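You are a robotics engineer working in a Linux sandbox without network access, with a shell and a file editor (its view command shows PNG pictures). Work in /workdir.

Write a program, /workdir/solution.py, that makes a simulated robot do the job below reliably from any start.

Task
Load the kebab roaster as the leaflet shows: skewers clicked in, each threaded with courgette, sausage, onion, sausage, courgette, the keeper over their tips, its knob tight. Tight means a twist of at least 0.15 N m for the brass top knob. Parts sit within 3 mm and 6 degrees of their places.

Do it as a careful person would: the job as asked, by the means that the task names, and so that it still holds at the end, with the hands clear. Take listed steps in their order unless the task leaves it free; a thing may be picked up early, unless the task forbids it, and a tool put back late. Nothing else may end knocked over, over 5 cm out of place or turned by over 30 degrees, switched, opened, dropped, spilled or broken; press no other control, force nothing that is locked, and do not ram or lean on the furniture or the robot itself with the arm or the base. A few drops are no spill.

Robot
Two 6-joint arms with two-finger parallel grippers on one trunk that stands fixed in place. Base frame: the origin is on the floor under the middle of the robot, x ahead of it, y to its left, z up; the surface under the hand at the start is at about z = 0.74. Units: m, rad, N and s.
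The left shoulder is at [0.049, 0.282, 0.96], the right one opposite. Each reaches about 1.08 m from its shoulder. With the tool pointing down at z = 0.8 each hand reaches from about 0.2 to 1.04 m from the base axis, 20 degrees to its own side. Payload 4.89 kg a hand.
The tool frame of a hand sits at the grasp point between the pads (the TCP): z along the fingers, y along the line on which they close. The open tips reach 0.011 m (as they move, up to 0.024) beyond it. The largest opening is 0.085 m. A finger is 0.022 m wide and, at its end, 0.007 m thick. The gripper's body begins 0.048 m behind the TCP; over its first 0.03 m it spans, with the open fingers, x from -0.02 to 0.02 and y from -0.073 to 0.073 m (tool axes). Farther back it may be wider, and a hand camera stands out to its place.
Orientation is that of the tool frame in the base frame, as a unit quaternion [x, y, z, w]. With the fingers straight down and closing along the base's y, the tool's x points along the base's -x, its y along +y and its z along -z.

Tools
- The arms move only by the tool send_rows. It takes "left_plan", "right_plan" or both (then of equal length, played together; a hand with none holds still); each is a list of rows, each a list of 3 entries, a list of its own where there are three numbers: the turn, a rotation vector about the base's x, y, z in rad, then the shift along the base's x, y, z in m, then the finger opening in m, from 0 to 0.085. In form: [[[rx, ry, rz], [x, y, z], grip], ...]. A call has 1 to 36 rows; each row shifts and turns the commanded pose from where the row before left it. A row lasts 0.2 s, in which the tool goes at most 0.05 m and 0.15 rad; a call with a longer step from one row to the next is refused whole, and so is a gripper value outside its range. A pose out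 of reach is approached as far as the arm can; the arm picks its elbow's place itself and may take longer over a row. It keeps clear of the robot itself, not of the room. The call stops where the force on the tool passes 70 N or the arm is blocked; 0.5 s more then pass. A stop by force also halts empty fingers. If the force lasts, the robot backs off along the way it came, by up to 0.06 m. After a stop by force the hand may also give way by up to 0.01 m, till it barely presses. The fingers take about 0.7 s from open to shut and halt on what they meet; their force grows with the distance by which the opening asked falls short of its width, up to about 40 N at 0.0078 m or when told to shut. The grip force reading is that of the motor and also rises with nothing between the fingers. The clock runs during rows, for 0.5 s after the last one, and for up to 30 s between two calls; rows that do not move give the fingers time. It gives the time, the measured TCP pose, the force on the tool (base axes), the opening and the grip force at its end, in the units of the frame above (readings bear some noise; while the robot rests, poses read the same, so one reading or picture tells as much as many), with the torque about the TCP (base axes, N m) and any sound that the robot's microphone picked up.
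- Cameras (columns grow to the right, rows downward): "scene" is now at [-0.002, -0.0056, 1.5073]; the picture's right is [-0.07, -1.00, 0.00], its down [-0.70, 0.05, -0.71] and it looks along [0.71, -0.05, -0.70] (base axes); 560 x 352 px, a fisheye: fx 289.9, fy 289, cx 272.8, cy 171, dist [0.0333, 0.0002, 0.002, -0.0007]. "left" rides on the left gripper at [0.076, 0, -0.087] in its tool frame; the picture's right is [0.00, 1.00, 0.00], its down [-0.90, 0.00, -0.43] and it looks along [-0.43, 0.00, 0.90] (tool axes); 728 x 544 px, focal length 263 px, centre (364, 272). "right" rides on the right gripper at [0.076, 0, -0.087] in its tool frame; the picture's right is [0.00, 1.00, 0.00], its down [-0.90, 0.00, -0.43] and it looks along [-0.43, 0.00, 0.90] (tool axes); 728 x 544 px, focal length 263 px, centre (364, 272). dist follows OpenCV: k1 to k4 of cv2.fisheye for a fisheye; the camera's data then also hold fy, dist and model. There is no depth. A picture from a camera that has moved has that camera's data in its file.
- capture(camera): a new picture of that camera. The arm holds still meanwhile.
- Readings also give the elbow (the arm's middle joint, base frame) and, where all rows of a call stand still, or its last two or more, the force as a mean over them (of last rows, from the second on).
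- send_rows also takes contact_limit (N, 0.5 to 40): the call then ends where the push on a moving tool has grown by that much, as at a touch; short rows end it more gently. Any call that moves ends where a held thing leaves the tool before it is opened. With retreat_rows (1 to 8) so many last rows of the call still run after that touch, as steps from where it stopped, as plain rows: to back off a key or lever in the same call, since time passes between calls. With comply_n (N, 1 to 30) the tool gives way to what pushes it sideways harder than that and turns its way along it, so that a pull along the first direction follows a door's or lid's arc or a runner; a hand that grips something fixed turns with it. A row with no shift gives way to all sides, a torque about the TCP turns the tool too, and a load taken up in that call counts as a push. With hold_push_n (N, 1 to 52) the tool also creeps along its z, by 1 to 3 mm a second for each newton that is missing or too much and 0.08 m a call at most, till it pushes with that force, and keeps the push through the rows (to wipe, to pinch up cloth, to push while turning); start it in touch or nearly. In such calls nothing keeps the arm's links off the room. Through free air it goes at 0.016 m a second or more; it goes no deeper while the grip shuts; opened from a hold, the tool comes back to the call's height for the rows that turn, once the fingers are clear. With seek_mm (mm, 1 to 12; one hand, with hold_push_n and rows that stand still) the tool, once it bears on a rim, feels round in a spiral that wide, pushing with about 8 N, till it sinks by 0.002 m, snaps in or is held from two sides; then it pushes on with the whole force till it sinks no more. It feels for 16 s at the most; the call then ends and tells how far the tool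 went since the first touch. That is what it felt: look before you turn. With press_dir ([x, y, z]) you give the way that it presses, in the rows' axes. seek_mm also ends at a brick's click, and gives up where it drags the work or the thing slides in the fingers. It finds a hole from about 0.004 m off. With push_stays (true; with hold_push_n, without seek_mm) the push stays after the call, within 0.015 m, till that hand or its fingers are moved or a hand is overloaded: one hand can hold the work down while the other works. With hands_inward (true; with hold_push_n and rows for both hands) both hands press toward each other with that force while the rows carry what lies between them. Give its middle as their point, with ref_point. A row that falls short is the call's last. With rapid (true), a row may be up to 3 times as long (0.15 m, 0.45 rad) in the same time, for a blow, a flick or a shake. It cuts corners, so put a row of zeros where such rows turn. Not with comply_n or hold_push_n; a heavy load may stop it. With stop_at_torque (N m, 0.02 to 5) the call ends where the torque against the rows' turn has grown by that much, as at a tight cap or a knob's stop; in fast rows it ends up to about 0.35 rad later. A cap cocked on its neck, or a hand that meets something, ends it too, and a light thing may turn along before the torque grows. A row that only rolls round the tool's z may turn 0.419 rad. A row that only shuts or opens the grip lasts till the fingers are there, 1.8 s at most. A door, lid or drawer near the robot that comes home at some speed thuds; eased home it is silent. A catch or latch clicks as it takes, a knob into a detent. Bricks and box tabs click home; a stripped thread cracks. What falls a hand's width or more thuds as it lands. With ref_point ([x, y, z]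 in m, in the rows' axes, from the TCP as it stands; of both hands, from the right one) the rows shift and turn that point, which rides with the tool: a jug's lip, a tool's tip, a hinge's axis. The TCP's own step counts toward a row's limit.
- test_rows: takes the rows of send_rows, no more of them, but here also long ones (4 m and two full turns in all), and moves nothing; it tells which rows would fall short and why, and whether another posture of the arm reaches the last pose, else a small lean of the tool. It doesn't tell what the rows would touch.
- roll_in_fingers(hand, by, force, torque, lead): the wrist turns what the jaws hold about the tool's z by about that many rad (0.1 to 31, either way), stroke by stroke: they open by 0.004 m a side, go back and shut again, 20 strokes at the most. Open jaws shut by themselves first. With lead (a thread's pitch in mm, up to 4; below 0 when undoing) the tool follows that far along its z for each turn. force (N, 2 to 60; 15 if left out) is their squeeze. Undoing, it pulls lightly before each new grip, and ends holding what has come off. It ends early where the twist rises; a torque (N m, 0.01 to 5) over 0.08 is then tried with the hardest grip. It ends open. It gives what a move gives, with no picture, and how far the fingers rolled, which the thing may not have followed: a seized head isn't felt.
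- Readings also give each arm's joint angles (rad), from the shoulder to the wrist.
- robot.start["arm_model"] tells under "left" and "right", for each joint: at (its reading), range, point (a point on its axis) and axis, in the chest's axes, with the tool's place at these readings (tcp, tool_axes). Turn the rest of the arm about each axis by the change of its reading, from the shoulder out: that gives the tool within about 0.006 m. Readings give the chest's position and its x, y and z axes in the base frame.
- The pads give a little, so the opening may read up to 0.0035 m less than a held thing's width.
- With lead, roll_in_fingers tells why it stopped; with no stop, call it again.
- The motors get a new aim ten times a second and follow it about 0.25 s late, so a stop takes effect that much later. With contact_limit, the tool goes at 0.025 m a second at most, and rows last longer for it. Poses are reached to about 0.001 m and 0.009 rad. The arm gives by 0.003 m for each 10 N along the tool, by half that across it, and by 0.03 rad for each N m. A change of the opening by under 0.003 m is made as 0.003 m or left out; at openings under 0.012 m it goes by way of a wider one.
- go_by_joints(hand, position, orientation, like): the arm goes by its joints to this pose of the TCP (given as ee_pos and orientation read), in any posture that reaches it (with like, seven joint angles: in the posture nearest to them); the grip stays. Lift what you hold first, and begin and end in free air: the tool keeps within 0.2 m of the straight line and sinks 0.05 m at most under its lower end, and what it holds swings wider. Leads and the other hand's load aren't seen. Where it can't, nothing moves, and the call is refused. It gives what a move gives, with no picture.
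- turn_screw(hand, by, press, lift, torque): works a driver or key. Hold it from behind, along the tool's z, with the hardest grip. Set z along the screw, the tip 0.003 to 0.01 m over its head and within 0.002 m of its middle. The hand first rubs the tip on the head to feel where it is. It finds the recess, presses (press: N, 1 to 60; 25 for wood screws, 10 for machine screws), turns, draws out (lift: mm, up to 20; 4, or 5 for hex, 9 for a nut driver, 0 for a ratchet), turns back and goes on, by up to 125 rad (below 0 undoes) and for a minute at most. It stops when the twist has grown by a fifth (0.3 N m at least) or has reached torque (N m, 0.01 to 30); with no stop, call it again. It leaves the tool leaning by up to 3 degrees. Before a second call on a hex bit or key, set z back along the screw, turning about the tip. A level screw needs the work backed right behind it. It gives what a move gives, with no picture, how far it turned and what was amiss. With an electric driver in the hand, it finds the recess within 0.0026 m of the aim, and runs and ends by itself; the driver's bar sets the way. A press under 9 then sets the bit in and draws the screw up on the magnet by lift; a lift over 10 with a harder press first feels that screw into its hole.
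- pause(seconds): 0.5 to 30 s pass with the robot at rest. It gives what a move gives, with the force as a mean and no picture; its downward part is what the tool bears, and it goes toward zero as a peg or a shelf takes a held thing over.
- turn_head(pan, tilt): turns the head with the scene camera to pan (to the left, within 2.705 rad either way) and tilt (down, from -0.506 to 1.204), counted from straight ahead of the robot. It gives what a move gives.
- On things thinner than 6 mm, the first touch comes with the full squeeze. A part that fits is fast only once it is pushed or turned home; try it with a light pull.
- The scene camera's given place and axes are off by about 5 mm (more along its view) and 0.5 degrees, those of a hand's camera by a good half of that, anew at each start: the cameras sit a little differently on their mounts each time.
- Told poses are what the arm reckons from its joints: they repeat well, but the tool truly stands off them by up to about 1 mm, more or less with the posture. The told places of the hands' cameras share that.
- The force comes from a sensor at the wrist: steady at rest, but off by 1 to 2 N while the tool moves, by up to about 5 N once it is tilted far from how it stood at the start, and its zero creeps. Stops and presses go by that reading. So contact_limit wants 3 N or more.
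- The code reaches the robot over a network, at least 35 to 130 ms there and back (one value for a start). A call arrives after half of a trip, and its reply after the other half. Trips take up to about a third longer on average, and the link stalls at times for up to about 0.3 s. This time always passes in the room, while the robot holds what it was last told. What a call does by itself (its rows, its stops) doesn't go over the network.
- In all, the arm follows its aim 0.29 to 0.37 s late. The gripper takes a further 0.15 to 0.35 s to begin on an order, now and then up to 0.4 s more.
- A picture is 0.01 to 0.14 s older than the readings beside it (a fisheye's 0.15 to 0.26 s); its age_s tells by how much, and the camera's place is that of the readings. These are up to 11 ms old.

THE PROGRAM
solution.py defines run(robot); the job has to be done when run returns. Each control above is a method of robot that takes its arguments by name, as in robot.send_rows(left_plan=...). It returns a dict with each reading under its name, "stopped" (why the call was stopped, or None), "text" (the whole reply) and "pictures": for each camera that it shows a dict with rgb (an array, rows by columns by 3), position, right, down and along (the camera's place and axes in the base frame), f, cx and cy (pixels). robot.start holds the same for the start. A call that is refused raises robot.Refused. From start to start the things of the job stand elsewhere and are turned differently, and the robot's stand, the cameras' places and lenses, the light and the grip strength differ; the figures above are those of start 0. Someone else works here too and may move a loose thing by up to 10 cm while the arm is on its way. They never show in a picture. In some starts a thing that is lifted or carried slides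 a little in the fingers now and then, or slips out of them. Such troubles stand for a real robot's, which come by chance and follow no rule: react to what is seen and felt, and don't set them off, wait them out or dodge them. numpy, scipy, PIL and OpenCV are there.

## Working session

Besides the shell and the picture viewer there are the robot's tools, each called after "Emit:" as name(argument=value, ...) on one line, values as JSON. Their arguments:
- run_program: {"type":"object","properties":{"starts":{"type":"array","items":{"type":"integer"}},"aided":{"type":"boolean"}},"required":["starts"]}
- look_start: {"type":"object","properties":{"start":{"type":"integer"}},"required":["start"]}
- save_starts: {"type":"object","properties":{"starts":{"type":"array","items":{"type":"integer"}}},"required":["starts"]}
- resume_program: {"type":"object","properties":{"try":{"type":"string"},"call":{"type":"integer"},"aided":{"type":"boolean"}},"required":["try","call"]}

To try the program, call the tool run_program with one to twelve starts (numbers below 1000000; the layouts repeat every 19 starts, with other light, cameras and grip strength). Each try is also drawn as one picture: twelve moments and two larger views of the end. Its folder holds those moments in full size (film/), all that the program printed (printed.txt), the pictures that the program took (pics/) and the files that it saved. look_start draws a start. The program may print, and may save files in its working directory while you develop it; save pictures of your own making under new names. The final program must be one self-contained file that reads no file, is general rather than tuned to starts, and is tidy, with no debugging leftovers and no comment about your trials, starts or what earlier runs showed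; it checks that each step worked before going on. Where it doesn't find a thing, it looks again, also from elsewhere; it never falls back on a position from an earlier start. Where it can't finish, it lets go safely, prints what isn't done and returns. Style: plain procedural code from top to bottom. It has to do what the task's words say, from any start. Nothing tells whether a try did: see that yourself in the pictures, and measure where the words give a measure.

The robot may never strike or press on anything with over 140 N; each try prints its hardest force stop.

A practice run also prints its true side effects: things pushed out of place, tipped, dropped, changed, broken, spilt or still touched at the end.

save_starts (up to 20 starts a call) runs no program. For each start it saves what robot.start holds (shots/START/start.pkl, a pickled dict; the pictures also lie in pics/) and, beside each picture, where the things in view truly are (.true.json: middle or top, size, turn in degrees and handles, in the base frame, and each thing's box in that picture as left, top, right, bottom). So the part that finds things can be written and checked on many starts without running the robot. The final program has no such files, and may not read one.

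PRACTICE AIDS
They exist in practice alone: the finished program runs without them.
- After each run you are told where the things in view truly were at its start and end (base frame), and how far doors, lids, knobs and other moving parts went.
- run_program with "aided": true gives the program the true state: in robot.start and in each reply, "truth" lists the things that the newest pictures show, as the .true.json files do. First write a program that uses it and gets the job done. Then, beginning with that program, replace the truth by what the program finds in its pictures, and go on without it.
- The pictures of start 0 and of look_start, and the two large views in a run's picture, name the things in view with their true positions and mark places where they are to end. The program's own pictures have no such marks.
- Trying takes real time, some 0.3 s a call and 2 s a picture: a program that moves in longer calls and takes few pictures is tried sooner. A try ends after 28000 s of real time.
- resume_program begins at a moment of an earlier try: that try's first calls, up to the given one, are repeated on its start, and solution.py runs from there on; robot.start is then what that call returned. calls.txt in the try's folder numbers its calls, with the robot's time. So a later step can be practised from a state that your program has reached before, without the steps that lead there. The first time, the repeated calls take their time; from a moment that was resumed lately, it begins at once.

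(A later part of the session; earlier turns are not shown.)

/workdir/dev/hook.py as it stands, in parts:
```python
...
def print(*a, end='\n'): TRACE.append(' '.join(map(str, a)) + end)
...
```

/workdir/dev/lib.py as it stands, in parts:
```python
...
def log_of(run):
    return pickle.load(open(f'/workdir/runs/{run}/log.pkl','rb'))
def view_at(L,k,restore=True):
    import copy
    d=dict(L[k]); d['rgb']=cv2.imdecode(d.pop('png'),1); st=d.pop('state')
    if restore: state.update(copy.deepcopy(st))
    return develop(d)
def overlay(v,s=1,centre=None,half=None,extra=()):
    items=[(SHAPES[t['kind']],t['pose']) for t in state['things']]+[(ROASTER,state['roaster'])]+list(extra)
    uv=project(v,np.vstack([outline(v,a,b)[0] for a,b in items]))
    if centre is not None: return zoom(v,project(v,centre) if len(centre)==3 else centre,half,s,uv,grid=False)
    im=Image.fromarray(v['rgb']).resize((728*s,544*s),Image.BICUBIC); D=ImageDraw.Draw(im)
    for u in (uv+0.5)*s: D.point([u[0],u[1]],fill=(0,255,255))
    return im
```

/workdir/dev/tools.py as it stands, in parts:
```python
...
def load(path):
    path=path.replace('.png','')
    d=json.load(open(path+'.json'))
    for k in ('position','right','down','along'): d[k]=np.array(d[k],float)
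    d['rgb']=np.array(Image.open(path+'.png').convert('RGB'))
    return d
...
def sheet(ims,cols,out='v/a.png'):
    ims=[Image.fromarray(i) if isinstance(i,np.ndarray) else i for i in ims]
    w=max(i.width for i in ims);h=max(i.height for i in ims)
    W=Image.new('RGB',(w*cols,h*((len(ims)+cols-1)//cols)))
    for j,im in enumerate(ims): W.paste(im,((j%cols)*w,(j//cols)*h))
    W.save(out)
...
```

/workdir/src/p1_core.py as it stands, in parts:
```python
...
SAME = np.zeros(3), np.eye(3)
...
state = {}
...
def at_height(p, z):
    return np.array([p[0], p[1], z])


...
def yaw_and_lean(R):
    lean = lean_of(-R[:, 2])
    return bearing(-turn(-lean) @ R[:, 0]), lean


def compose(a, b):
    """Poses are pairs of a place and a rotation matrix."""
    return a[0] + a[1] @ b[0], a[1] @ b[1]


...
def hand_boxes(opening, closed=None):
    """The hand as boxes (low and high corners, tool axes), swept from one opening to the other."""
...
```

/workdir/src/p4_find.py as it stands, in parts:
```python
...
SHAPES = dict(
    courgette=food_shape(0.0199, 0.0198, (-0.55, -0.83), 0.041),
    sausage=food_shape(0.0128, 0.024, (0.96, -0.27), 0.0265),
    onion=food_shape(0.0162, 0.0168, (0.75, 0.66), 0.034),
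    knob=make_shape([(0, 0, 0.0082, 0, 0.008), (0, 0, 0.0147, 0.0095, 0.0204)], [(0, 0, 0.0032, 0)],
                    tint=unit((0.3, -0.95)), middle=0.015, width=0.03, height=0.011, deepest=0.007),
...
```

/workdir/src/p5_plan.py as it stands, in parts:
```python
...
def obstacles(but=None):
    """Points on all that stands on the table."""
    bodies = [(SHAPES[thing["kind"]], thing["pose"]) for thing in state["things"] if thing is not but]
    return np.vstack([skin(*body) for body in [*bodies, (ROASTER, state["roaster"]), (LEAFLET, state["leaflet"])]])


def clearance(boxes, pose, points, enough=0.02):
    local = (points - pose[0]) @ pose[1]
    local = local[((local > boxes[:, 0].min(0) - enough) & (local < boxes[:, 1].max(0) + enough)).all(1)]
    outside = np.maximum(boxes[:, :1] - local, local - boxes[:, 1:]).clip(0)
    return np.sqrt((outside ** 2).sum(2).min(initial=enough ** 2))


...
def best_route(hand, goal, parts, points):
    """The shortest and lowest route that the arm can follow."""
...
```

Emit:
run_program(starts=[30,31,32,34,35,36,37,38,39,40,41,61])

```text
start 30: the program ran to its end; ended at 1085 s after 470 calls; force stops 0; side effects: none; picture: runs/023_start30/film.png
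truly, at the start (base frame, m): courgette round middle [0.759, 0.246, 0.757], turned -154.0 degrees; courgette round middle [0.428, 0.167, 0.762], turned 134.0 degrees; courgette round middle [0.538, 0.06, 0.762], turned -124.0 degrees; sausage chunk middle [0.719, -0.321, 0.764], turned 20.0 degrees; sausage chunk middle [0.505, -0.355, 0.764], turned -13.0 degrees; sausage chunk middle [0.446, -0.125, 0.764], turned -133.0 degrees; red onion round middle [0.653, -0.349, 0.76], turned 108.0 degrees; red onion round middle [0.414, -0.351, 0.756], turned -178.0 degrees; red onion round middle [0.445, 0.022, 0.76], turned 176.0 degrees; sausage chunk middle [0.595, -0.461, 0.764], turned 82.0 degrees; sausage chunk middle [0.466, -0.402, 0.764], turned -165.0 degrees; sausage chunk middle [0.531, -0.252, 0.764], turned 43.0 degrees; courgette round middle [0.526, 0.281, 0.762], turned -67.0 degrees; courgette round middle [0.457, 0.369, 0.759], turned 66.0 degrees; courgette round middle [0.491, -0.052, 0.762], turned -137.0 degrees; three-armed keeper middle [0.658, 0.22, 0.759], turned -90.0 degrees
truly, at the end (base frame, m): courgette round middle [0.582, -0.07, 0.874], turned -159.0 degrees; courgette round middle [0.655, -0.028, 0.789], turned 169.0 degrees; courgette round middle [0.655, -0.029, 0.874], turned -95.0 degrees; sausage chunk middle [0.583, -0.07, 0.852], turned 20.0 degrees; sausage chunk middle [0.655, -0.029, 0.811], turned -123.0 degrees; sausage chunk middle [0.583, -0.069, 0.811], turned -141.0 degrees; red onion round middle [0.654, -0.029, 0.831], turned -2.0 degrees; red onion round middle [0.583, -0.07, 0.831], turned 164.0 degrees; red onion round middle [0.654, -0.112, 0.831], turned 144.0 degrees; sausage chunk middle [0.654, -0.029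, 0.852], turned -24.0 degrees; sausage chunk middle [0.654, -0.113, 0.811], turned -74.0 degrees; sausage chunk middle [0.654, -0.111, 0.852], turned 149.0 degrees; courgette round middle [0.583, -0.07, 0.789], turned -70.0 degrees; courgette round middle [0.654, -0.112, 0.874], turned 114.0 degrees; courgette round middle [0.655, -0.111, 0.789], turned -25.0 degrees; three-armed keeper middle [0.618, -0.07, 0.901], turned -90.0 degrees
The roaster is loaded and its knob is tight.
[470  1085s v108] END cpu 152

start 31: the program ran to its end; ended at 1105 s after 474 calls; force stops 0; side effects: none; picture: runs/023_start31/film.png
truly, at the start (base frame, m): courgette round middle [0.544, 0.314, 0.762], turned -14.0 degrees; courgette round middle [0.575, 0.102, 0.762], turned 177.0 degrees; courgette round middle [0.535, 0.239, 0.762], turned 20.0 degrees; sausage chunk middle [0.734, -0.124, 0.764], turned -1.0 degrees; sausage chunk middle [0.689, -0.134, 0.764], turned 16.0 degrees; sausage chunk middle [0.752, -0.244, 0.764], turned 32.0 degrees; red onion round middle [0.512, -0.004, 0.755], turned 68.0 degrees; red onion round middle [0.596, -0.004, 0.76], turned -139.0 degrees; red onion round middle [0.623, 0.322, 0.76], turned -155.0 degrees; sausage chunk middle [0.649, -0.332, 0.764], turned -104.0 degrees; sausage chunk middle [0.665, -0.051, 0.764], turned -75.0 degrees; sausage chunk middle [0.566, -0.136, 0.764], turned -25.0 degrees; courgette round middle [0.858, 0.338, 0.757], turned -111.0 degrees; courgette round middle [0.752, 0.474, 0.762], turned 119.0 degrees; courgette round middle [0.669, 0.225, 0.762], turned 78.0 degrees; three-armed keeper middle [0.749, 0.371, 0.759], turned 104.0 degrees
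truly, at the end (base frame, m): courgette round middle [0.755, 0.121, 0.789], turned -28.0 degrees; courgette round middle [0.683, 0.08, 0.789], turned 176.0 degrees; courgette round middle [0.754, 0.039, 0.789], turned 118.0 degrees; sausage chunk middle [0.754, 0.121, 0.852], turned -120.0 degrees; sausage chunk middle [0.683, 0.08, 0.852], turned 76.0 degrees; sausage chunk middle [0.755, 0.038, 0.852], turned 2.0 degrees; red onion round middle [0.683, 0.08, 0.831], turned 78.0 degrees; red onion round middle [0.754, 0.038, 0.831], turned -165.0 degrees; red onion round middle [0.754, 0.121, 0.831], turned 98.0 degrees; sausage chunk middle [0.683, 0.08, 0.811], turned -107.0 degrees; sausage chunk middle [0.754, 0.121, 0.811], turned 179.0 degrees; sausage chunk middle [0.755, 0.037, 0.811], turned -51.0 degrees; courgette round middle [0.683, 0.08, 0.874], turned -103.0 degrees; courgette round middle [0.755, 0.121, 0.874], turned 148.0 degrees; courgette round middle [0.755, 0.038, 0.874], turned 17.0 degrees; three-armed keeper middle [0.737, 0.091, 0.901], turned 150.0 degrees
The roaster is loaded and its knob is tight.
[474  1105s v108] END cpu 203

start 32: the program ran to its end; ended at 156 s after 88 calls; force stops 0; side effects: roaster skewer1 is still touched; roaster skewer1 does not stay where it was left; picture: runs/023_start32/film.png
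truly, at the start (base frame, m): courgette round middle [0.587, 0.265, 0.762], turned 109.0 degrees; courgette round middle [0.894, 0.218, 0.762], turned -62.0 degrees; courgette round middle [0.576, 0.057, 0.762], turned -13.0 degrees; sausage chunk middle [0.808, -0.476, 0.764], turned -29.0 degrees; sausage chunk middle [0.655, -0.3, 0.764], turned -73.0 degrees; sausage chunk middle [0.775, -0.573, 0.753], turned 180.0 degrees; red onion round middle [0.631, -0.372, 0.76], turned -19.0 degrees; red onion round middle [0.638, -0.242, 0.76], turned 21.0 degrees; red onion round middle [0.675, 0.163, 0.76], turned 120.0 degrees; sausage chunk middle [0.635, -0.565, 0.752], turned -60.0 degrees; sausage chunk middle [0.803, -0.415, 0.764], turned 159.0 degrees; sausage chunk middle [0.651, -0.124, 0.764], turned 151.0 degrees; courgette round middle [0.886, 0.073, 0.762], turned -112.0 degrees; courgette round middle [0.711, 0.084, 0.762], turned 43.0 degrees; courgette round middle [0.726, 0.014, 0.762], turned -4.0 degrees; three-armed keeper middle [0.808, 0.17, 0.759], turned -90.0 degrees
truly, at the end (base frame, m): courgette round middle [0.595, 0.243, 0.762], turned 109.0 degrees; courgette round middle [0.901, 0.194, 0.762], turned -62.0 degrees; courgette round middle [0.582, 0.035, 0.762], turned -13.0 degrees; sausage chunk middle [0.81, -0.499, 0.764], turned -29.0 degrees; sausage chunk middle [0.659, -0.322, 0.764], turned -73.0 degrees; red onion round middle [0.634, -0.394, 0.76], turned -20.0 degrees; red onion round middle [0.642, -0.264, 0.76], turned 21.0 degrees; red onion round middle [0.682, 0.141, 0.76], turned 120.0 degrees; sausage chunk middle [0.635, -0.586, 0.752], turned -65.0 degrees; sausage chunk middle [0.806, -0.438, 0.764],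 turned 159.0 degrees; sausage chunk middle [0.656, -0.146, 0.764], turned 151.0 degrees; courgette round middle [0.892, 0.049, 0.762], turned -112.0 degrees; courgette round middle [0.717, 0.061, 0.762], turned 42.0 degrees; courgette round middle [0.732, -0.009, 0.762], turned -5.0 degrees; three-armed keeper middle [0.815, 0.147, 0.759], turned -90.0 degrees; skewer middle [0.841, 0.006, 0.824], turned -90.0 degrees

  File "solution.py", line 223, in move
    return send(hand, poses[1:], **options)
  File "solution.py", line 212, in send
    if not take_reply(hand, state["robot"].send_rows(**{hand + "_plan": steps[first:first + 36]}, **options)):
                            ~~~~~~~~~~~~~~~~~~~~~~~~^^^^^^^^^^^^^^^^^^^^^^^^^^^^^^^^^^^^^^^^^^^^^^^^^^^^^^^^
  File "solution.py", line 1474, in call
    if state.get('reply') and state['reply']['time_s'] > T_MAX or LAST.get('mishaps', 0) > MISHAPS: raise SystemError('dev limit')
                                                                                                    ^^^^^^^^^^^^^^^^^^^^^^^^^^^^^^
SystemError: dev limit

[ 89   156s v28] END cpu 28

start 34: the program ran to its end; ended at 1136 s after 533 calls; force stops 0; side effects: none; picture: runs/023_start34/film.png
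truly, at the start (base frame, m): courgette round middle [0.603, 0.307, 0.762], turned 151.0 degrees; courgette round middle [0.526, 0.209, 0.762], turned -79.0 degrees; courgette round middle [0.465, 0.119, 0.758], turned 104.0 degrees; sausage chunk middle [0.542, -0.21, 0.764], turned -37.0 degrees; sausage chunk middle [0.459, -0.209, 0.757], turned -88.0 degrees; sausage chunk middle [0.811, -0.318, 0.757], turned -168.0 degrees; red onion round middle [0.794, -0.194, 0.76], turned -106.0 degrees; red onion round middle [0.652, 0.17, 0.76], turned -46.0 degrees; red onion round middle [0.535, -0.001, 0.76], turned 51.0 degrees; sausage chunk middle [0.647, -0.206, 0.764], turned -71.0 degrees; sausage chunk middle [0.67, -0.408, 0.764], turned -28.0 degrees; sausage chunk middle [0.477, -0.516, 0.757], turned -19.0 degrees; courgette round middle [0.697, 0.353, 0.762], turned 48.0 degrees; courgette round middle [0.601, 0.098, 0.762], turned -118.0 degrees; courgette round middle [0.756, 0.152, 0.762], turned -86.0 degrees; three-armed keeper middle [0.747, 0.259, 0.759], turned -179.0 degrees
truly, at the end (base frame, m): courgette round middle [0.633, -0.071, 0.789], turned 152.0 degrees; courgette round middle [0.704, -0.029, 0.789], turned 161.0 degrees; courgette round middle [0.633, -0.071, 0.874], turned 106.0 degrees; sausage chunk middle [0.704, -0.112, 0.811], turned -69.0 degrees; sausage chunk middle [0.704, -0.029, 0.852], turned -45.0 degrees; sausage chunk middle [0.633, -0.07, 0.852], turned -175.0 degrees; red onion round middle [0.633, -0.071, 0.831], turned -104.0 degrees; red onion round middle [0.705, -0.029, 0.831], turned -14.0 degrees; red onion round middle [0.705, -0.111, 0.831], turned 153.0 degrees; sausage chunk middle [0.634, -0.071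, 0.811], turned -112.0 degrees; sausage chunk middle [0.704, -0.029, 0.811], turned 5.0 degrees; sausage chunk middle [0.705, -0.112, 0.852], turned -125.0 degrees; courgette round middle [0.705, -0.029, 0.874], turned 47.0 degrees; courgette round middle [0.705, -0.112, 0.789], turned -149.0 degrees; courgette round middle [0.705, -0.112, 0.874], turned -131.0 degrees; three-armed keeper middle [0.686, -0.06, 0.901], turned 151.0 degrees
The roaster is loaded and its knob is tight.
[533  1136s v117] END cpu 176

start 35: the program ran to its end; ended at 1085 s after 497 calls; force stops 0; side effects: none; picture: runs/023_start35/film.png
truly, at the start (base frame, m): courgette round middle [0.471, 0.435, 0.762], turned -69.0 degrees; courgette round middle [0.541, 0.31, 0.762], turned 86.0 degrees; courgette round middle [0.44, 0.238, 0.762], turned -162.0 degrees; sausage chunk middle [0.543, -0.098, 0.764], turned -29.0 degrees; sausage chunk middle [0.721, -0.178, 0.764], turned 39.0 degrees; sausage chunk middle [0.607, -0.362, 0.764], turned 16.0 degrees; red onion round middle [0.632, -0.241, 0.76], turned -61.0 degrees; red onion round middle [0.472, 0.013, 0.76], turned -56.0 degrees; red onion round middle [0.528, 0.233, 0.76], turned 84.0 degrees; sausage chunk middle [0.555, -0.254, 0.764], turned -179.0 degrees; sausage chunk middle [0.771, -0.26, 0.753], turned 94.0 degrees; sausage chunk middle [0.441, -0.179, 0.764], turned -75.0 degrees; courgette round middle [0.636, 0.429, 0.762], turned -138.0 degrees; courgette round middle [0.74, 0.264, 0.762], turned 94.0 degrees; courgette round middle [0.455, 0.334, 0.762], turned 141.0 degrees; three-armed keeper middle [0.451, 0.127, 0.759], turned -122.0 degrees
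truly, at the end (base frame, m): courgette round middle [0.656, -0.012, 0.789], turned -103.0 degrees; courgette round middle [0.655, 0.071, 0.874], turned 115.0 degrees; courgette round middle [0.583, 0.03, 0.789], turned -115.0 degrees; sausage chunk middle [0.654, -0.012, 0.852], turned -45.0 degrees; sausage chunk middle [0.655, 0.072, 0.852], turned -66.0 degrees; sausage chunk middle [0.583, 0.029, 0.811], turned 11.0 degrees; red onion round middle [0.655, -0.011, 0.831], turned 43.0 degrees; red onion round middle [0.583, 0.03, 0.831], turned -26.0 degrees; red onion round middle [0.655, 0.071, 0.831], turned 81.0 degrees; sausage chunk middle [0.654, 0.072, 0.811], turned -149.0 degrees; sausage chunk middle [0.583, 0.03, 0.852], turned 37.0 degrees; sausage chunk middle [0.655, -0.011, 0.811], turned -107.0 degrees; courgette round middle [0.655, -0.012, 0.874], turned -168.0 degrees; courgette round middle [0.582, 0.03, 0.874], turned 93.0 degrees; courgette round middle [0.655, 0.071, 0.789], turned 166.0 degrees; three-armed keeper middle [0.619, 0.03, 0.901], turned -90.0 degrees

The roaster is loaded and its knob is tight.
[497  1085s v113] END cpu 202

start 36: the program ran to its end; ended at 1279 s after 541 calls; force stops 0; side effects: none; picture: runs/023_start36/film.png
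truly, at the start (base frame, m): courgette round middle [0.516, 0.447, 0.759], turned 88.0 degrees; courgette round middle [0.582, 0.343, 0.762], turned 42.0 degrees; courgette round middle [0.627, 0.253, 0.762], turned 122.0 degrees; sausage chunk middle [0.58, -0.059, 0.764], turned -27.0 degrees; sausage chunk middle [0.601, -0.365, 0.757], turned 45.0 degrees; sausage chunk middle [0.701, -0.25, 0.764], turned -69.0 degrees; red onion round middle [0.798, -0.194, 0.76], turned -42.0 degrees; red onion round middle [0.767, -0.118, 0.76], turned -169.0 degrees; red onion round middle [0.511, 0.212, 0.755], turned 176.0 degrees; sausage chunk middle [0.6, -0.191, 0.764], turned -116.0 degrees; sausage chunk middle [0.497, -0.325, 0.754], turned 86.0 degrees; sausage chunk middle [0.577, -0.116, 0.764], turned 142.0 degrees; courgette round middle [0.657, 0.418, 0.762], turned -22.0 degrees; courgette round middle [0.535, 0.521, 0.758], turned 13.0 degrees; courgette round middle [0.647, 0.527, 0.756], turned 173.0 degrees; three-armed keeper middle [0.785, 0.352, 0.759], turned -45.0 degrees
truly, at the end (base frame, m): courgette round middle [0.682, 0.08, 0.874], turned 108.0 degrees; courgette round middle [0.755, 0.122, 0.789], turned 84.0 degrees; courgette round middle [0.683, 0.081, 0.789], turned 101.0 degrees; sausage chunk middle [0.755, 0.122, 0.811], turned 63.0 degrees; sausage chunk middle [0.755, 0.121, 0.852], turned -162.0 degrees; sausage chunk middle [0.755, 0.039, 0.852], turned 35.0 degrees; red onion round middle [0.754, 0.039, 0.831], turned 59.0 degrees; red onion round middle [0.755, 0.121, 0.831], turned 40.0 degrees; red onion round middle [0.682, 0.079, 0.831], turned 55.0 degrees; sausage chunk middle [0.754, 0.038, 0.811], turned -137.0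 degrees; sausage chunk middle [0.682, 0.081, 0.852], turned 63.0 degrees; sausage chunk middle [0.683, 0.08, 0.811], turned 138.0 degrees; courgette round middle [0.755, 0.122, 0.874], turned -22.0 degrees; courgette round middle [0.755, 0.038, 0.874], turned 61.0 degrees; courgette round middle [0.754, 0.038, 0.789], turned -174.0 degrees; three-armed keeper middle [0.719, 0.08, 0.901], turned -90.0 degrees
Trying again: the hand was stopped on its way.

The roaster is loaded and its knob is tight.
[541  1279s v129] END cpu 228

start 37: the program ran to its end; ended at 207 s after 107 calls; force stops 0; side effects: roaster skewer0 is still touched; picture: runs/023_start37/film.png
truly, at the start (base frame, m): courgette round middle [0.519, 0.345, 0.762], turned -157.0 degrees; courgette round middle [0.467, -0.013, 0.759], turned 139.0 degrees; courgette round middle [0.464, 0.079, 0.758], turned 43.0 degrees; sausage chunk middle [0.821, -0.296, 0.753], turned -94.0 degrees; sausage chunk middle [0.527, -0.453, 0.764], turned -10.0 degrees; sausage chunk middle [0.493, -0.26, 0.764], turned 39.0 degrees; red onion round middle [0.496, -0.337, 0.76], turned 153.0 degrees; red onion round middle [0.552, -0.021, 0.76], turned 32.0 degrees; red onion round middle [0.568, 0.07, 0.76], turned 4.0 degrees; sausage chunk middle [0.682, -0.452, 0.764], turned 77.0 degrees; sausage chunk middle [0.791, -0.19, 0.764], turned -161.0 degrees; sausage chunk middle [0.613, -0.2, 0.764], turned -169.0 degrees; courgette round middle [0.709, 0.134, 0.762], turned 95.0 degrees; courgette round middle [0.596, 0.259, 0.762], turned 160.0 degrees; courgette round middle [0.476, 0.224, 0.762], turned 135.0 degrees; three-armed keeper middle [0.689, 0.26, 0.759], turned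 87.0 degrees
truly, at the end (base frame, m): courgette round middle [0.515, 0.328, 0.762], turned -157.0 degrees; courgette round middle [0.454, -0.026, 0.757], turned 124.0 degrees; courgette round middle [0.454, 0.066, 0.757], turned 26.0 degrees; sausage chunk middle [0.821, -0.296, 0.753], turned -94.0 degrees; sausage chunk middle [0.518, -0.47, 0.764], turned -11.0 degrees; sausage chunk middle [0.486, -0.277, 0.764], turned 38.0 degrees; red onion round middle [0.488, -0.354, 0.76], turned 152.0 degrees; red onion round middle [0.546, -0.039, 0.76], turned 32.0 degrees; red onion round middle [0.562, 0.052, 0.76], turned 4.0 degrees; sausage chunk middle [0.673, -0.47, 0.764], turned 77.0 degrees; sausage chunk middle [0.784, -0.209, 0.764], turned -161.0 degrees; sausage chunk middle [0.606, -0.218, 0.764], turned -170.0 degrees; courgette round middle [0.704, 0.115, 0.762], turned 95.0 degrees; courgette round middle [0.592, 0.241, 0.762], turned 160.0 degrees; courgette round middle [0.471, 0.207, 0.762], turned 134.0 degrees; three-armed keeper middle [0.685, 0.242, 0.759], turned 87.0 degrees

  File "solution.py", line 223, in move
    return send(hand, poses[1:], **options)
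  File "solution.py", line 212, in send
    if not take_reply(hand, state["robot"].send_rows(**{hand + "_plan": steps[first:first + 36]}, **options)):
                            ~~~~~~~~~~~~~~~~~~~~~~~~^^^^^^^^^^^^^^^^^^^^^^^^^^^^^^^^^^^^^^^^^^^^^^^^^^^^^^^^
  File "solution.py", line 1474, in call
    if state.get('reply') and state['reply']['time_s'] > T_MAX or LAST.get('mishaps', 0) > MISHAPS: raise SystemError('dev limit')
                                                                                                    ^^^^^^^^^^^^^^^^^^^^^^^^^^^^^^
SystemError: dev limit

[108   207s v32] END cpu 63

start 38: the program ran to its end; ended at 1247 s after 560 calls; force stops 0; side effects: none; picture: runs/023_start38/film.png
truly, at the start (base frame, m): courgette round middle [0.567, 0.232, 0.759], turned -58.0 degrees; courgette round middle [0.64, 0.368, 0.759], turned 99.0 degrees; courgette round middle [0.563, -0.014, 0.757], turned 167.0 degrees; sausage chunk middle [0.78, -0.421, 0.764], turned 170.0 degrees; sausage chunk middle [0.78, -0.19, 0.764], turned 25.0 degrees; sausage chunk middle [0.56, -0.177, 0.757], turned 179.0 degrees; red onion round middle [0.867, -0.278, 0.76], turned -85.0 degrees; red onion round middle [0.565, -0.076, 0.756], turned 161.0 degrees; red onion round middle [0.634, 0.11, 0.76], turned 172.0 degrees; sausage chunk middle [0.592, -0.263, 0.764], turned -119.0 degrees; sausage chunk middle [0.544, -0.304, 0.753], turned 82.0 degrees; sausage chunk middle [0.56, -0.491, 0.757], turned -168.0 degrees; courgette round middle [0.801, 0.142, 0.762], turned 9.0 degrees; courgette round middle [0.666, 0.199, 0.762], turned 88.0 degrees; courgette round middle [0.713, 0.091, 0.762], turned 128.0 degrees; three-armed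 keeper middle [0.854, 0.261, 0.759], turned 33.0 degrees
truly, at the end (base frame, m): courgette round middle [0.805, -0.029, 0.874], turned -22.0 degrees; courgette round middle [0.733, -0.07, 0.874], turned 18.0 degrees; courgette round middle [0.805, -0.112, 0.874], turned 134.0 degrees; sausage chunk middle [0.805, -0.028, 0.811], turned -168.0 degrees; sausage chunk middle [0.805, -0.111, 0.852], turned 40.0 degrees; sausage chunk middle [0.732, -0.071, 0.811], turned -170.0 degrees; red onion round middle [0.805, -0.028, 0.831], turned -46.0 degrees; red onion round middle [0.733, -0.07, 0.831], turned -15.0 degrees; red onion round middle [0.805, -0.112, 0.831], turned 139.0 degrees; sausage chunk middle [0.805, -0.113, 0.811], turned -14.0 degrees; sausage chunk middle [0.733, -0.07, 0.852], turned 176.0 degrees; sausage chunk middle [0.805, -0.028, 0.852], turned -138.0 degrees; courgette round middle [0.733, -0.07, 0.789], turned 80.0 degrees; courgette round middle [0.804, -0.029, 0.789], turned -18.0 degrees; courgette round middle [0.805, -0.112, 0.789], turned 102.0 degrees; three-armed keeper middle [0.786, -0.081, 0.901], turned 30.0 degrees
Trying again: the sausage is not where it was.

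The roaster is loaded and its knob is tight.
[560  1247s v135] END cpu 217

start 39: the program ran to its end; ended at 1213 s after 524 calls; force stops 0; side effects: none; picture: runs/023_start39/film.png
truly, at the start (base frame, m): courgette round middle [0.803, 0.307, 0.759], turned 146.0 degrees; courgette round middle [0.466, 0.373, 0.759], turned -117.0 degrees; courgette round middle [0.5, 0.164, 0.762], turned 162.0 degrees; sausage chunk middle [0.778, -0.309, 0.764], turned 59.0 degrees; sausage chunk middle [0.658, -0.263, 0.764], turned -40.0 degrees; sausage chunk middle [0.645, -0.382, 0.764], turned 15.0 degrees; red onion round middle [0.581, -0.16, 0.76], turned 146.0 degrees; red onion round middle [0.515, 0.268, 0.76], turned -158.0 degrees; red onion round middle [0.493, -0.123, 0.76], turned -117.0 degrees; sausage chunk middle [0.781, -0.245, 0.764], turned 142.0 degrees; sausage chunk middle [0.483, -0.377, 0.764], turned 170.0 degrees; sausage chunk middle [0.728, -0.263, 0.764], turned 70.0 degrees; courgette round middle [0.557, 0.349, 0.762], turned 137.0 degrees; courgette round middle [0.551, -0.015, 0.762], turned 68.0 degrees; courgette round middle [0.623, 0.165, 0.762], turned -86.0 degrees; three-armed keeper middle [0.708, 0.27, 0.759], turned -90.0 degrees
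truly, at the end (base frame, m): courgette round middle [0.633, -0.02, 0.874], turned 145.0 degrees; courgette round middle [0.704, -0.061, 0.874], turned -155.0 degrees; courgette round middle [0.705, -0.062, 0.789], turned 139.0 degrees; sausage chunk middle [0.704, 0.022, 0.852], turned 46.0 degrees; sausage chunk middle [0.632, -0.02, 0.811], turned -49.0 degrees; sausage chunk middle [0.704, 0.021, 0.811], turned -91.0 degrees; red onion round middle [0.633, -0.02, 0.831], turned 144.0 degrees; red onion round middle [0.705, 0.022, 0.831], turned -134.0 degrees; red onion round middle [0.704, -0.061, 0.831], turned -10.0 degrees; sausage chunk middle [0.633, -0.02, 0.852], turned 142.0 degrees; sausage chunk middle [0.703, -0.061, 0.811], turned 135.0 degrees; sausage chunk middle [0.704, -0.061, 0.852], turned 176.0 degrees; courgette round middle [0.704, 0.022, 0.789], turned 160.0 degrees; courgette round middle [0.633, -0.02, 0.789], turned 70.0 degrees; courgette round middle [0.705, 0.021, 0.874], turned -57.0 degrees; three-armed keeper middle [0.668, -0.02, 0.901], turned -90.0 degrees
Trying again: the knob is not where it was.
Trying again: the knob is not between the fingers.

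The roaster is loaded and its knob is tight.
[524  1213s v120] END cpu 206

start 40: the program ran to its end; ended at 1193 s after 540 calls; force stops 0; side effects: none; picture: runs/023_start40/film.png
truly, at the start (base frame, m): courgette round middle [0.646, 0.452, 0.762], turned 86.0 degrees; courgette round middle [0.712, 0.523, 0.757], turned -117.0 degrees; courgette round middle [0.629, 0.372, 0.762], turned -28.0 degrees; sausage chunk middle [0.74, -0.295, 0.764], turned -94.0 degrees; sausage chunk middle [0.509, -0.257, 0.757], turned -60.0 degrees; sausage chunk middle [0.51, -0.1, 0.757], turned 17.0 degrees; red onion round middle [0.678, -0.06, 0.76], turned -101.0 degrees; red onion round middle [0.596, -0.207, 0.76], turned 92.0 degrees; red onion round middle [0.555, 0.189, 0.76], turned 74.0 degrees; sausage chunk middle [0.875, -0.16, 0.753], turned -83.0 degrees; sausage chunk middle [0.737, -0.074, 0.764], turned -44.0 degrees; sausage chunk middle [0.576, -0.108, 0.764], turned -110.0 degrees; courgette round middle [0.571, 0.527, 0.756], turned 123.0 degrees; courgette round middle [0.648, 0.306, 0.762], turned 172.0 degrees; courgette round middle [0.655, 0.247, 0.762], turned -7.0 degrees; three-armed keeper middle [0.783, 0.346, 0.759], turned 105.0 degrees
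truly, at the end (base frame, m): courgette round middle [0.754, 0.121, 0.789], turned 83.0 degrees; courgette round middle [0.682, 0.08, 0.874], turned -45.0 degrees; courgette round middle [0.755, 0.038, 0.789], turned -20.0 degrees; sausage chunk middle [0.683, 0.08, 0.811], turned -97.0 degrees; sausage chunk middle [0.755, 0.039, 0.852], turned 60.0 degrees; sausage chunk middle [0.754, 0.121, 0.852], turned 49.0 degrees; red onion round middle [0.682, 0.081, 0.831], turned -115.0 degrees; red onion round middle [0.754, 0.038, 0.831], turned 62.0 degrees; red onion round middle [0.755, 0.122, 0.831], turned 106.0 degrees; sausage chunk middle [0.683, 0.08, 0.852], turned -180.0 degrees; sausage chunk middle [0.754, 0.122, 0.811], turned -27.0 degrees; sausage chunk middle [0.755, 0.039, 0.811], turned -129.0 degrees; courgette round middle [0.683, 0.08, 0.789], turned 34.0 degrees; courgette round middle [0.755, 0.121, 0.874], turned -98.0 degrees; courgette round middle [0.755, 0.039, 0.874], turned -37.0 degrees; three-armed keeper middle [0.737, 0.091, 0.901], turned 150.0 degrees

The roaster is loaded and its knob is tight.
[540  1193s v126] END cpu 190

start 41: the program ran to its end; ended at 325 s after 125 calls; force stops 0; side effects: none; picture: runs/023_start41/film.png
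truly, at the start (base frame, m): courgette round middle [0.579, 0.319, 0.759], turned 175.0 degrees; courgette round middle [0.488, 0.209, 0.762], turned -37.0 degrees; courgette round middle [0.601, 0.084, 0.762], turned 177.0 degrees; sausage chunk middle [0.479, -0.492, 0.764], turned 86.0 degrees; sausage chunk middle [0.678, -0.464, 0.764], turned -162.0 degrees; sausage chunk middle [0.602, -0.364, 0.764], turned -98.0 degrees; red onion round middle [0.525, -0.254, 0.76], turned -166.0 degrees; red onion round middle [0.534, -0.131, 0.76], turned -128.0 degrees; red onion round middle [0.539, 0.02, 0.76], turned 108.0 degrees; sausage chunk middle [0.668, -0.368, 0.764], turned -85.0 degrees; sausage chunk middle [0.639, -0.237, 0.764], turned -74.0 degrees; sausage chunk middle [0.816, -0.363, 0.753], turned -87.0 degrees; courgette round middle [0.785, 0.154, 0.762], turned 113.0 degrees; courgette round middle [0.719, 0.153, 0.762], turned 7.0 degrees; courgette round middle [0.46, 0.316, 0.757], turned -71.0 degrees; three-armed keeper middle [0.715, 0.297, 0.759], turned 117.0 degrees
truly, at the end (base frame, m): courgette round middle [0.579, 0.319, 0.759], turned 175.0 degrees; courgette round middle [0.488, 0.209, 0.762], turned -37.0 degrees; courgette round middle [0.601, 0.084, 0.762], turned 177.0 degrees; sausage chunk middle [0.479, -0.492, 0.764], turned 86.0 degrees; sausage chunk middle [0.678, -0.464, 0.764], turned -162.0 degrees; sausage chunk middle [0.602, -0.364, 0.764], turned -98.0 degrees; red onion round middle [0.525, -0.254, 0.76], turned -166.0 degrees; red onion round middle [0.534, -0.131, 0.76], turned -128.0 degrees; red onion round middle [0.539, 0.02, 0.76], turned 108.0 degrees; sausage chunk middle [0.668, -0.368, 0.764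], turned -85.0 degrees; sausage chunk middle [0.634, -0.256, 0.764], turned -85.0 degrees; sausage chunk middle [0.816, -0.363, 0.753], turned -87.0 degrees; courgette round middle [0.785, 0.154, 0.762], turned 113.0 degrees; courgette round middle [0.719, 0.153, 0.762], turned 7.0 degrees; courgette round middle [0.46, 0.316, 0.757], turned -71.0 degrees; three-armed keeper middle [0.715, 0.297, 0.759], turned 117.0 degrees
  File "solution.py", line 223, in move
    return send(hand, poses[1:], **options)
  File "solution.py", line 212, in send
    if not take_reply(hand, state["robot"].send_rows(**{hand + "_plan": steps[first:first + 36]}, **options)):
                            ~~~~~~~~~~~~~~~~~~~~~~~~^^^^^^^^^^^^^^^^^^^^^^^^^^^^^^^^^^^^^^^^^^^^^^^^^^^^^^^^
  File "solution.py", line 1474, in call
    if state.get('reply') and state['reply']['time_s'] > T_MAX or LAST.get('mishaps', 0) > MISHAPS: raise SystemError('dev limit')
                                                                                                    ^^^^^^^^^^^^^^^^^^^^^^^^^^^^^^
SystemError: dev limit

[126   325s v40] END cpu 147

start 61: the program ran to its end; ended at 1132 s after 504 calls; force stops 0; side effects: none; picture: runs/023_start61/film.png
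truly, at the start (base frame, m): courgette round middle [0.719, 0.135, 0.762], turned 117.0 degrees; courgette round middle [0.845, 0.322, 0.762], turned -151.0 degrees; courgette round middle [0.956, 0.276, 0.758], turned 57.0 degrees; sausage chunk middle [0.809, -0.227, 0.764], turned 144.0 degrees; sausage chunk middle [0.711, -0.33, 0.764], turned -31.0 degrees; sausage chunk middle [0.732, -0.515, 0.757], turned -81.0 degrees; red onion round middle [0.876, -0.323, 0.76], turned 2.0 degrees; red onion round middle [0.688, -0.045, 0.76], turned 3.0 degrees; red onion round middle [0.74, 0.288, 0.76], turned 88.0 degrees; sausage chunk middle [0.811, -0.372, 0.764], turned 46.0 degrees; sausage chunk middle [0.781, -0.488, 0.764], turned 62.0 degrees; sausage chunk middle [0.919, -0.388, 0.764], turned -41.0 degrees; courgette round middle [0.94, 0.162, 0.762], turned -87.0 degrees; courgette round middle [0.753, 0.209, 0.762], turned -31.0 degrees; courgette round middle [0.645, 0.152, 0.762], turned 179.0 degrees; three-armed keeper middle [0.858, 0.22, 0.759], turned -90.0 degrees
truly, at the end (base frame, m): courgette round middle [0.854, -0.029, 0.789], turned 1.0 degrees; courgette round middle [0.783, -0.07, 0.789], turned -152.0 degrees; courgette round middle [0.854, -0.029, 0.874], turned -80.0 degrees; sausage chunk middle [0.854, -0.111, 0.852], turned 113.0 degrees; sausage chunk middle [0.854, -0.111, 0.811], turned 74.0 degrees; red onion round middle [0.854, -0.028, 0.831], turned -72.0 degrees; red onion round middle [0.855, -0.111, 0.831], turned 108.0 degrees; red onion round middle [0.783, -0.07, 0.831], turned 116.0 degrees; sausage chunk middle [0.854, -0.029, 0.811], turned -58.0 degrees; sausage chunk middle [0.854, -0.029, 0.852], turned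 -146.0 degrees; courgette round middle [0.783, -0.069, 0.874], turned -88.0 degrees; courgette round middle [0.854, -0.112, 0.874], turned 45.0 degrees; courgette round middle [0.855, -0.112, 0.789], turned -75.0 degrees; three-armed keeper middle [0.819, -0.07, 0.901], turned -90.0 degrees; skewer middle [0.783, -0.07, 0.833], turned -90.0 degrees; skewer middle [0.855, -0.029, 0.833], turned 180.0 degrees

The roaster is loaded and its knob is tight.
[504  1132s v112] END cpu 193
```

```bash
cd /workdir; for s in 32 37 41; do echo "== $s"; python3 dev/tr.py 023_start$s 30 130 | grep -v -E '^\s*(File|return|~|\^|if |raise|travel|y", line)' | head -32 | cut -c1-220; done; grep -h SLIP runs/023_*/trace.txt | sed 's/.*stopped in//; s/(.*tool//; s/; the comm[^\[]*//' | cut -c1-200
```

```text
== 32
[ 39 71s v15] found missing {}
[ 39 71s v15] roaster [ 0.7805 -0.1195 0.7516] offset [ 0.1 -0.4 -0.5]
[ 39 71s v15] CARRY skewer 3 cpu 21
[ 39 71s v15] pick right (0.8353 -0.2700 0.8522 yaw -0 lean 0) tilt 0 play 0.02
[ 41 96s v16] refit skewer [ 0.835 -0.27 0.852] True edge 0.32 moved [-0.7 0.2 -0. ]
[ 46 103s v17] held open 0.0048 grip 35.0 F [0.2 0.1 0.6]
[ 49 106s v18] load edge 0.48 slid [-0.1 -0. -0. ] turned [ 0. -0. -0.] | roaster 0.89 [-0.8 0.5]
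 [ 55] send_rows {'contact_limit': 5} row 1: CONTACT [] z 0.8606 F [0.2, -0.3, 0.9]
[ 55 114s v18] lowered (0.8046 -0.1614 0.8614 yaw -30 lean 1) foot 0.0139 F [ 0.2 -0.3 0.9]
 [ 56] send_rows {'hold_push_n': 50, 'press_dir': [0, 0, -1]} None ['heard: snap'] z 0.8554 F [-15.4, -2.8, 50.8]
[ 61 122s v19] in place skewer True 0.52
[ 61 122s v19] CARRY skewer 2 cpu 25
[ 61 122s v19] pick right (0.7702 0.0306 0.8523 yaw -0 lean 0) tilt 0 play 0.02
[ 64 128s v20] refit skewer [0.77 0.03 0.852] True edge 0.37 moved [-0.2 -0.5 0. ]
[ 68 134s v21] held open 0.0048 grip 34.2 F [ 0.1 0. -0.2]
Trying again: the skewer can't be made out in the hand.
[ 71 138s v22] RECOVER
[ 71 138s v22] set down
Trying again: the skewer can't be made out in the hand.
[ 73 142s v23] RECOVER
[ 73 142s v23] set down
Trying again: the skewer can't be made out in the hand.
[ 76 145s v24] RECOVER
[ 76 145s v24] set down
Trying again: the skewer can't be made out in the hand.
[ 79 147s v25] RECOVER
[ 79 147s v25] set down
Trying again: the skewer can't be made out in the hand.
[ 82 150s v26] RECOVER
[ 82 150s v26] set down
Trying again: the skewer can't be made out in the hand.
[ 85 153s v27] RECOVER
== 37
[ 39 70s v15] found missing {}
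[ 39 70s v15] roaster [ 0.6798 -0.0701 0.7513] offset [ 0.1 0.3 -0. ]
[ 39 70s v15] CARRY skewer 3 cpu 54
[ 39 70s v15] pick right (0.7343 -0.2209 0.8516 yaw -0 lean 0) tilt 0 play 0.02
[ 41 104s v16] refit skewer [ 0.734 -0.22 0.852] True edge 0.35 moved [-0.1 0.9 0. ]
[ 46 111s v17] held open 0.0047 grip 33.7 F [ 0.3 -0.4 0.2]
[ 49 117s v18] load edge 0.52 slid [0.1 0. 0. ] turned [ 0.1 0. -0.1] | roaster 0.77 [0.1 0.3]
[ 52 122s v18] lowered (0.7034 -0.1132 0.8611 yaw 105 lean 1) foot 0.0134 F [ 1.3 -0.9 0.2]
 [ 53] send_rows {'hold_push_n': 50, 'press_dir': [0, 0, -1]} None ['heard: snap'] z 0.8554 F [-7.1, 0.5, 48.8]
[ 58 131s v19] in place skewer True 0.58
[ 58 131s v19] CARRY skewer 2 cpu 57
[ 58 131s v19] pick left (0.6706 0.0799 0.8520 yaw 0 lean 0) tilt 0 play 0.02
[ 62 142s v20] refit skewer [0.67 0.08 0.852] True edge 0.33 moved [-0.9 0.1 -0. ]
[ 66 149s v21] held open 0.0047 grip 33.3 F [0. 0.1 0.4]
[ 69 155s v22] load edge 0.49 slid [-0. -0.2 -0. ] turned [ 0. -0. -0.] | roaster 0.65 [-0. -0.]
 [ 73] send_rows {'contact_limit': 5} row 1: CONTACT [] z 0.8597 F [-0.1, 0.4, 1.2]
[ 73 161s v22] lowered (0.7044 -0.0268 0.8603 yaw -105 lean 1) foot 0.0134 F [-0.1 0.4 1.2]
 [ 74] send_rows {'hold_push_n': 50, 'press_dir': [0, 0, -1]} None ['heard: snap'] z 0.8551 F [-8.6, 3.0, 46.0]
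[ 79 169s v23] in place skewer True 0.49
[ 79 169s v23] CARRY skewer 1 cpu 59
[ 79 169s v23] pick left (0.7344 0.0798 0.8518 yaw -0 lean 0) tilt 0 play 0.02
[ 82 176s v24] refit skewer [0.735 0.08 0.852] True edge 0.36 moved [0.2 0.3 0. ]
[ 86 183s v25] held open 0.0047 grip 33.3 F [-0.4 -0.1 0.5]
[ 89 188s v26] load edge 0.33 slid [-0.1 -0. -0. ] turned [ 0. -0. -0.]Trying again: the roaster is not where it was.
[ 89 188s v26] RECOVER
[ 89 188s v26] set down
Trying again: the skewer can't be made out in the hand.
[ 92 192s v27] RECOVER
[ 92 192s v27] set down
Trying again: the skewer can't be made out in the hand.
[ 95 195s v28] RECOVER
[ 95 195s v28] set down
== 41
[ 39 72s v15] found missing {}
[ 39 72s v15] roaster [ 0.6791 -0.1203 0.7511] offset [0.2 0.1 0. ]
[ 39 72s v15] CARRY skewer 3 cpu 24
[ 39 72s v15] pick right (0.7348 -0.2706 0.8515 yaw 0 lean 0) tilt 0 play 0.02
[ 41 100s v16] refit skewer [ 0.734 -0.271 0.852] True edge 0.38 moved [-1.3 -0.2 0. ]
[ 41 100s v16] refit knob [ 0.73 -0.341 0.767] True edge 0.54 moved [ 1.2 -1.6 -0. ]
[ 46 108s v17] held open 0.0048 grip 36.0 F [-0.1 -0.3 0.7]
[ 49 114s v18] load edge 0.51 slid [-0.1 -0.2 -0. ] turned [ 0.1 -0. -0.1] | roaster 0.80 [ 0.3 -0.4]
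 [ 55] send_rows {'contact_limit': 5} row 1: CONTACT [] z 0.8608 F [-0.5, -0.2, 1.1]
[ 55 122s v18] lowered (0.7040 -0.1625 0.8607 yaw 105 lean 0) foot 0.0132 F [-0.5 -0.2 1.1]
 [ 56] send_rows {'hold_push_n': 50, 'press_dir': [0, 0, -1]} None ['heard: snap'] z 0.8551 F [-13.2, -4.0, 51.3]
[ 61 131s v19] in place skewer True 0.53
[ 61 131s v19] CARRY skewer 2 cpu 28
[ 61 131s v19] pick right (0.6685 0.0300 0.8515 yaw 0 lean 0) tilt 0 play 0.02
[ 64 138s v20] refit skewer [0.67 0.029 0.852] True edge 0.43 moved [ 1.8 -0.6 0. ]
[ 67 144s v21] refit skewer [0.669 0.029 0.852] True edge 0.53 moved [-1.5 -0. -0. ]
[ 69 146s v21] held open 0.0048 grip 35.6 F [-0.2 -0.7 0.6]
[ 72 152s v22] load edge 0.49 slid [-0. -0.2 -0. ] turned [ 0.1 -0. -0.1] | roaster 0.71 [0.3 0.5]
 [ 77] send_rows {'contact_limit': 5} row 1: CONTACT [] z 0.8612 F [-0.1, -0.7, 0.8]
[ 77 160s v22] lowered (0.7049 -0.0781 0.8612 yaw -105 lean 0) foot 0.0134 F [-0.1 -0.7 0.8]
 [ 78] send_rows {'hold_push_n': 50, 'press_dir': [0, 0, -1]} None ['heard: snap'] z 0.8549 F [-12.0, -3.5, 46.9]
[ 83 168s v23] in place skewer True 0.55
[ 83 168s v23] CARRY skewer 1 cpu 30
[ 83 168s v23] pick right (0.7344 0.0304 0.8515 yaw -0 lean 0) tilt 0 play 0.02
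[ 91 183s v25] held open 0.0048 grip 35.5 F [-0.6 0. 0. ]
Trying again: the skewer can't be made out in the hand.
[ 94 188s v26] RECOVER
[ 94 188s v26] set down
Trying again: the skewer can't be made out in the hand.
[ 97 193s v27] RECOVER
[ 97 193s v27] set down
Trying again: the skewer can't be made out in the hand.
 row 15 ['heard: thud']  z 0.9374 F [-0.2, 0.9, -0.8] SLIP onion [0.7126, 0.1372] from roaster 0.060 of 20
```

```bash
cd /workdir && cat > dev/t54.py <<'E'
from lib import *
ims=[]
for run,ks in (('023_start32',(21,22)),('023_start37',(25,26)),('023_start41',(25,26))):
    L,S=log_of(run)
    for k in ks:
        v=view_at(L,k)
        if state['load']: state['load']['pose']=compose(v['tool'],state['hold'])
        ims.append(overlay(v).resize((546,408)))
sheet(ims[0::2]+ims[1::2],3)
E
python3 dev/t54.py; sed -n 68,74p runs/023_start32/calls.txt | cut -c1-200
```

```text
68 134.4 s send_rows
69 135.7 s send_rows
70 138.0 s send_rows
71 138.1 s capture
72 141.8 s send_rows
73 141.9 s capture
74 143.0 s send_rows
```

View /workdir/v/a.png

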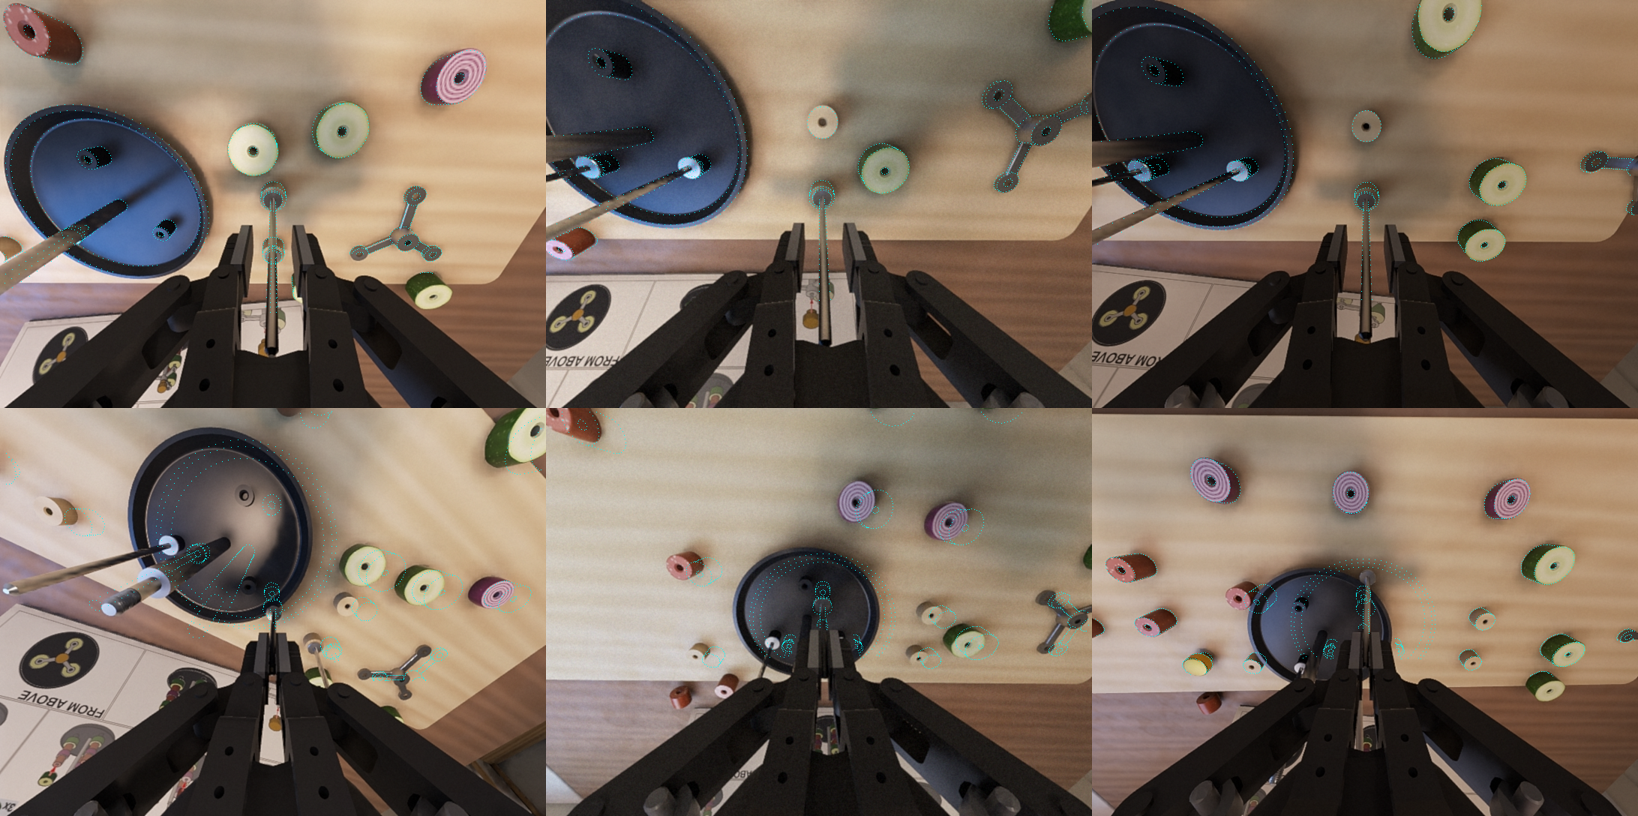

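```bash
cd /workdir && cat > dev/t55.py <<'E'
from lib import *
import copy
for run,k in (('023_start32',21),('023_start37',25),('023_start41',25)):
    L,S=log_of(run)
    v0=view_at(L,k); aim0=copy.deepcopy(state['aim'])
    v=view_at(L,k+1); hand=v['hand']; goal=state['aim'][hand]; load=state['load']
    state['aim']=aim0
    parts = [(hand_boxes(SHAPES[load["kind"]]["width"]), SAME), (SHAPES[load["kind"]]["boxes"], state["hold"])]
    pts=obstacles(load)
    st=best_route(hand,goal,parts,pts)
    print(run,hand,'roaster',state['roaster'][0])
    for p,R in st:
        print('  ',p-at_height(state['roaster'][0],0),'yaw %.0f'%np.degrees(yaw_and_lean(R)[0]),'foot %.3f'%(compose((p,R),state['hold'])[0][2]-state['roaster'][0][2]),'hand %.3f load %.3f'%(clearance(parts[0][0],(p,R),pts,0.05),clearance(parts[1][0],compose((p,R),state['hold']),pts,0.05)))
E
python3 dev/t55.py
```

```text
023_start32 right roaster [ 0.7797 -0.1191  0.7516]
   [-0.0097  0.1491  0.8517] yaw -0 foot 0.004 hand 0.041 load 0.000
   [-0.0097  0.1491  0.8904] yaw -0 foot 0.043 hand 0.048 load 0.028
   [-0.0029  0.1277  0.8904] yaw 6 foot 0.043 hand 0.043 load 0.028
   [0.0039 0.1063 0.9058] yaw 12 foot 0.058 hand 0.028 load 0.043
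   [0.0107 0.085  0.9058] yaw 18 foot 0.058 hand 0.020 load 0.040
   [0.0176 0.0636 0.9058] yaw 24 foot 0.058 hand 0.024 load 0.037
   [0.0244 0.0423 0.8904] yaw 30 foot 0.043 hand 0.019 load 0.019
   [0.0244 0.0423 0.8899] yaw 30 foot 0.042 hand 0.019 load 0.018
023_start37 left roaster [ 0.68   -0.0698  0.7513]
   [0.055  0.1501 0.8513] yaw -0 foot 0.004 hand 0.031 load 0.000
   [0.055  0.1501 0.8901] yaw -0 foot 0.043 hand 0.037 load 0.028
   [0.0379 0.125  0.8901] yaw -0 foot 0.043 hand 0.020 load 0.031
   [0.0207 0.1    0.932 ] yaw -0 foot 0.085 hand 0.042 load 0.047
   [0.0036 0.075  0.932 ] yaw 0 foot 0.085 hand 0.023 load 0.025
   [-0.0135  0.0499  0.932 ] yaw 0 foot 0.085 hand 0.026 load 0.027
   [-0.0306  0.0249  0.9319] yaw 0 foot 0.085 hand 0.018 load 0.021
   [-0.0477 -0.0002  0.9319] yaw 0 foot 0.085 hand 0.034 load 0.033
   [-0.0477 -0.0002  0.893 ] yaw 0 foot 0.046 hand 0.025 load 0.022
023_start41 right roaster [ 0.6797 -0.1202  0.7511]
   [0.0569 0.1511 0.8521] yaw -0 foot 0.005 hand 0.033 load 0.001
   [0.0569 0.1511 0.8904] yaw -0 foot 0.043 hand 0.039 load 0.028
   [0.0395 0.1259 0.8904] yaw -0 foot 0.043 hand 0.021 load 0.031
   [0.0221 0.1006 0.906 ] yaw -0 foot 0.059 hand 0.026 load 0.043
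   [0.0046 0.0754 0.9373] yaw -0 foot 0.090 hand 0.026 load 0.026
   [-0.0128  0.0501  0.9373] yaw -0 foot 0.090 hand 0.028 load 0.026
   [-0.0302  0.0249  0.9324] yaw -0 foot 0.085 hand 0.018 load 0.022
   [-0.0476 -0.0004  0.9324] yaw -0 foot 0.085 hand 0.034 load 0.033
   [-0.0476 -0.0004  0.8898] yaw -0 foot 0.042 hand 0.025 load 0.018
```

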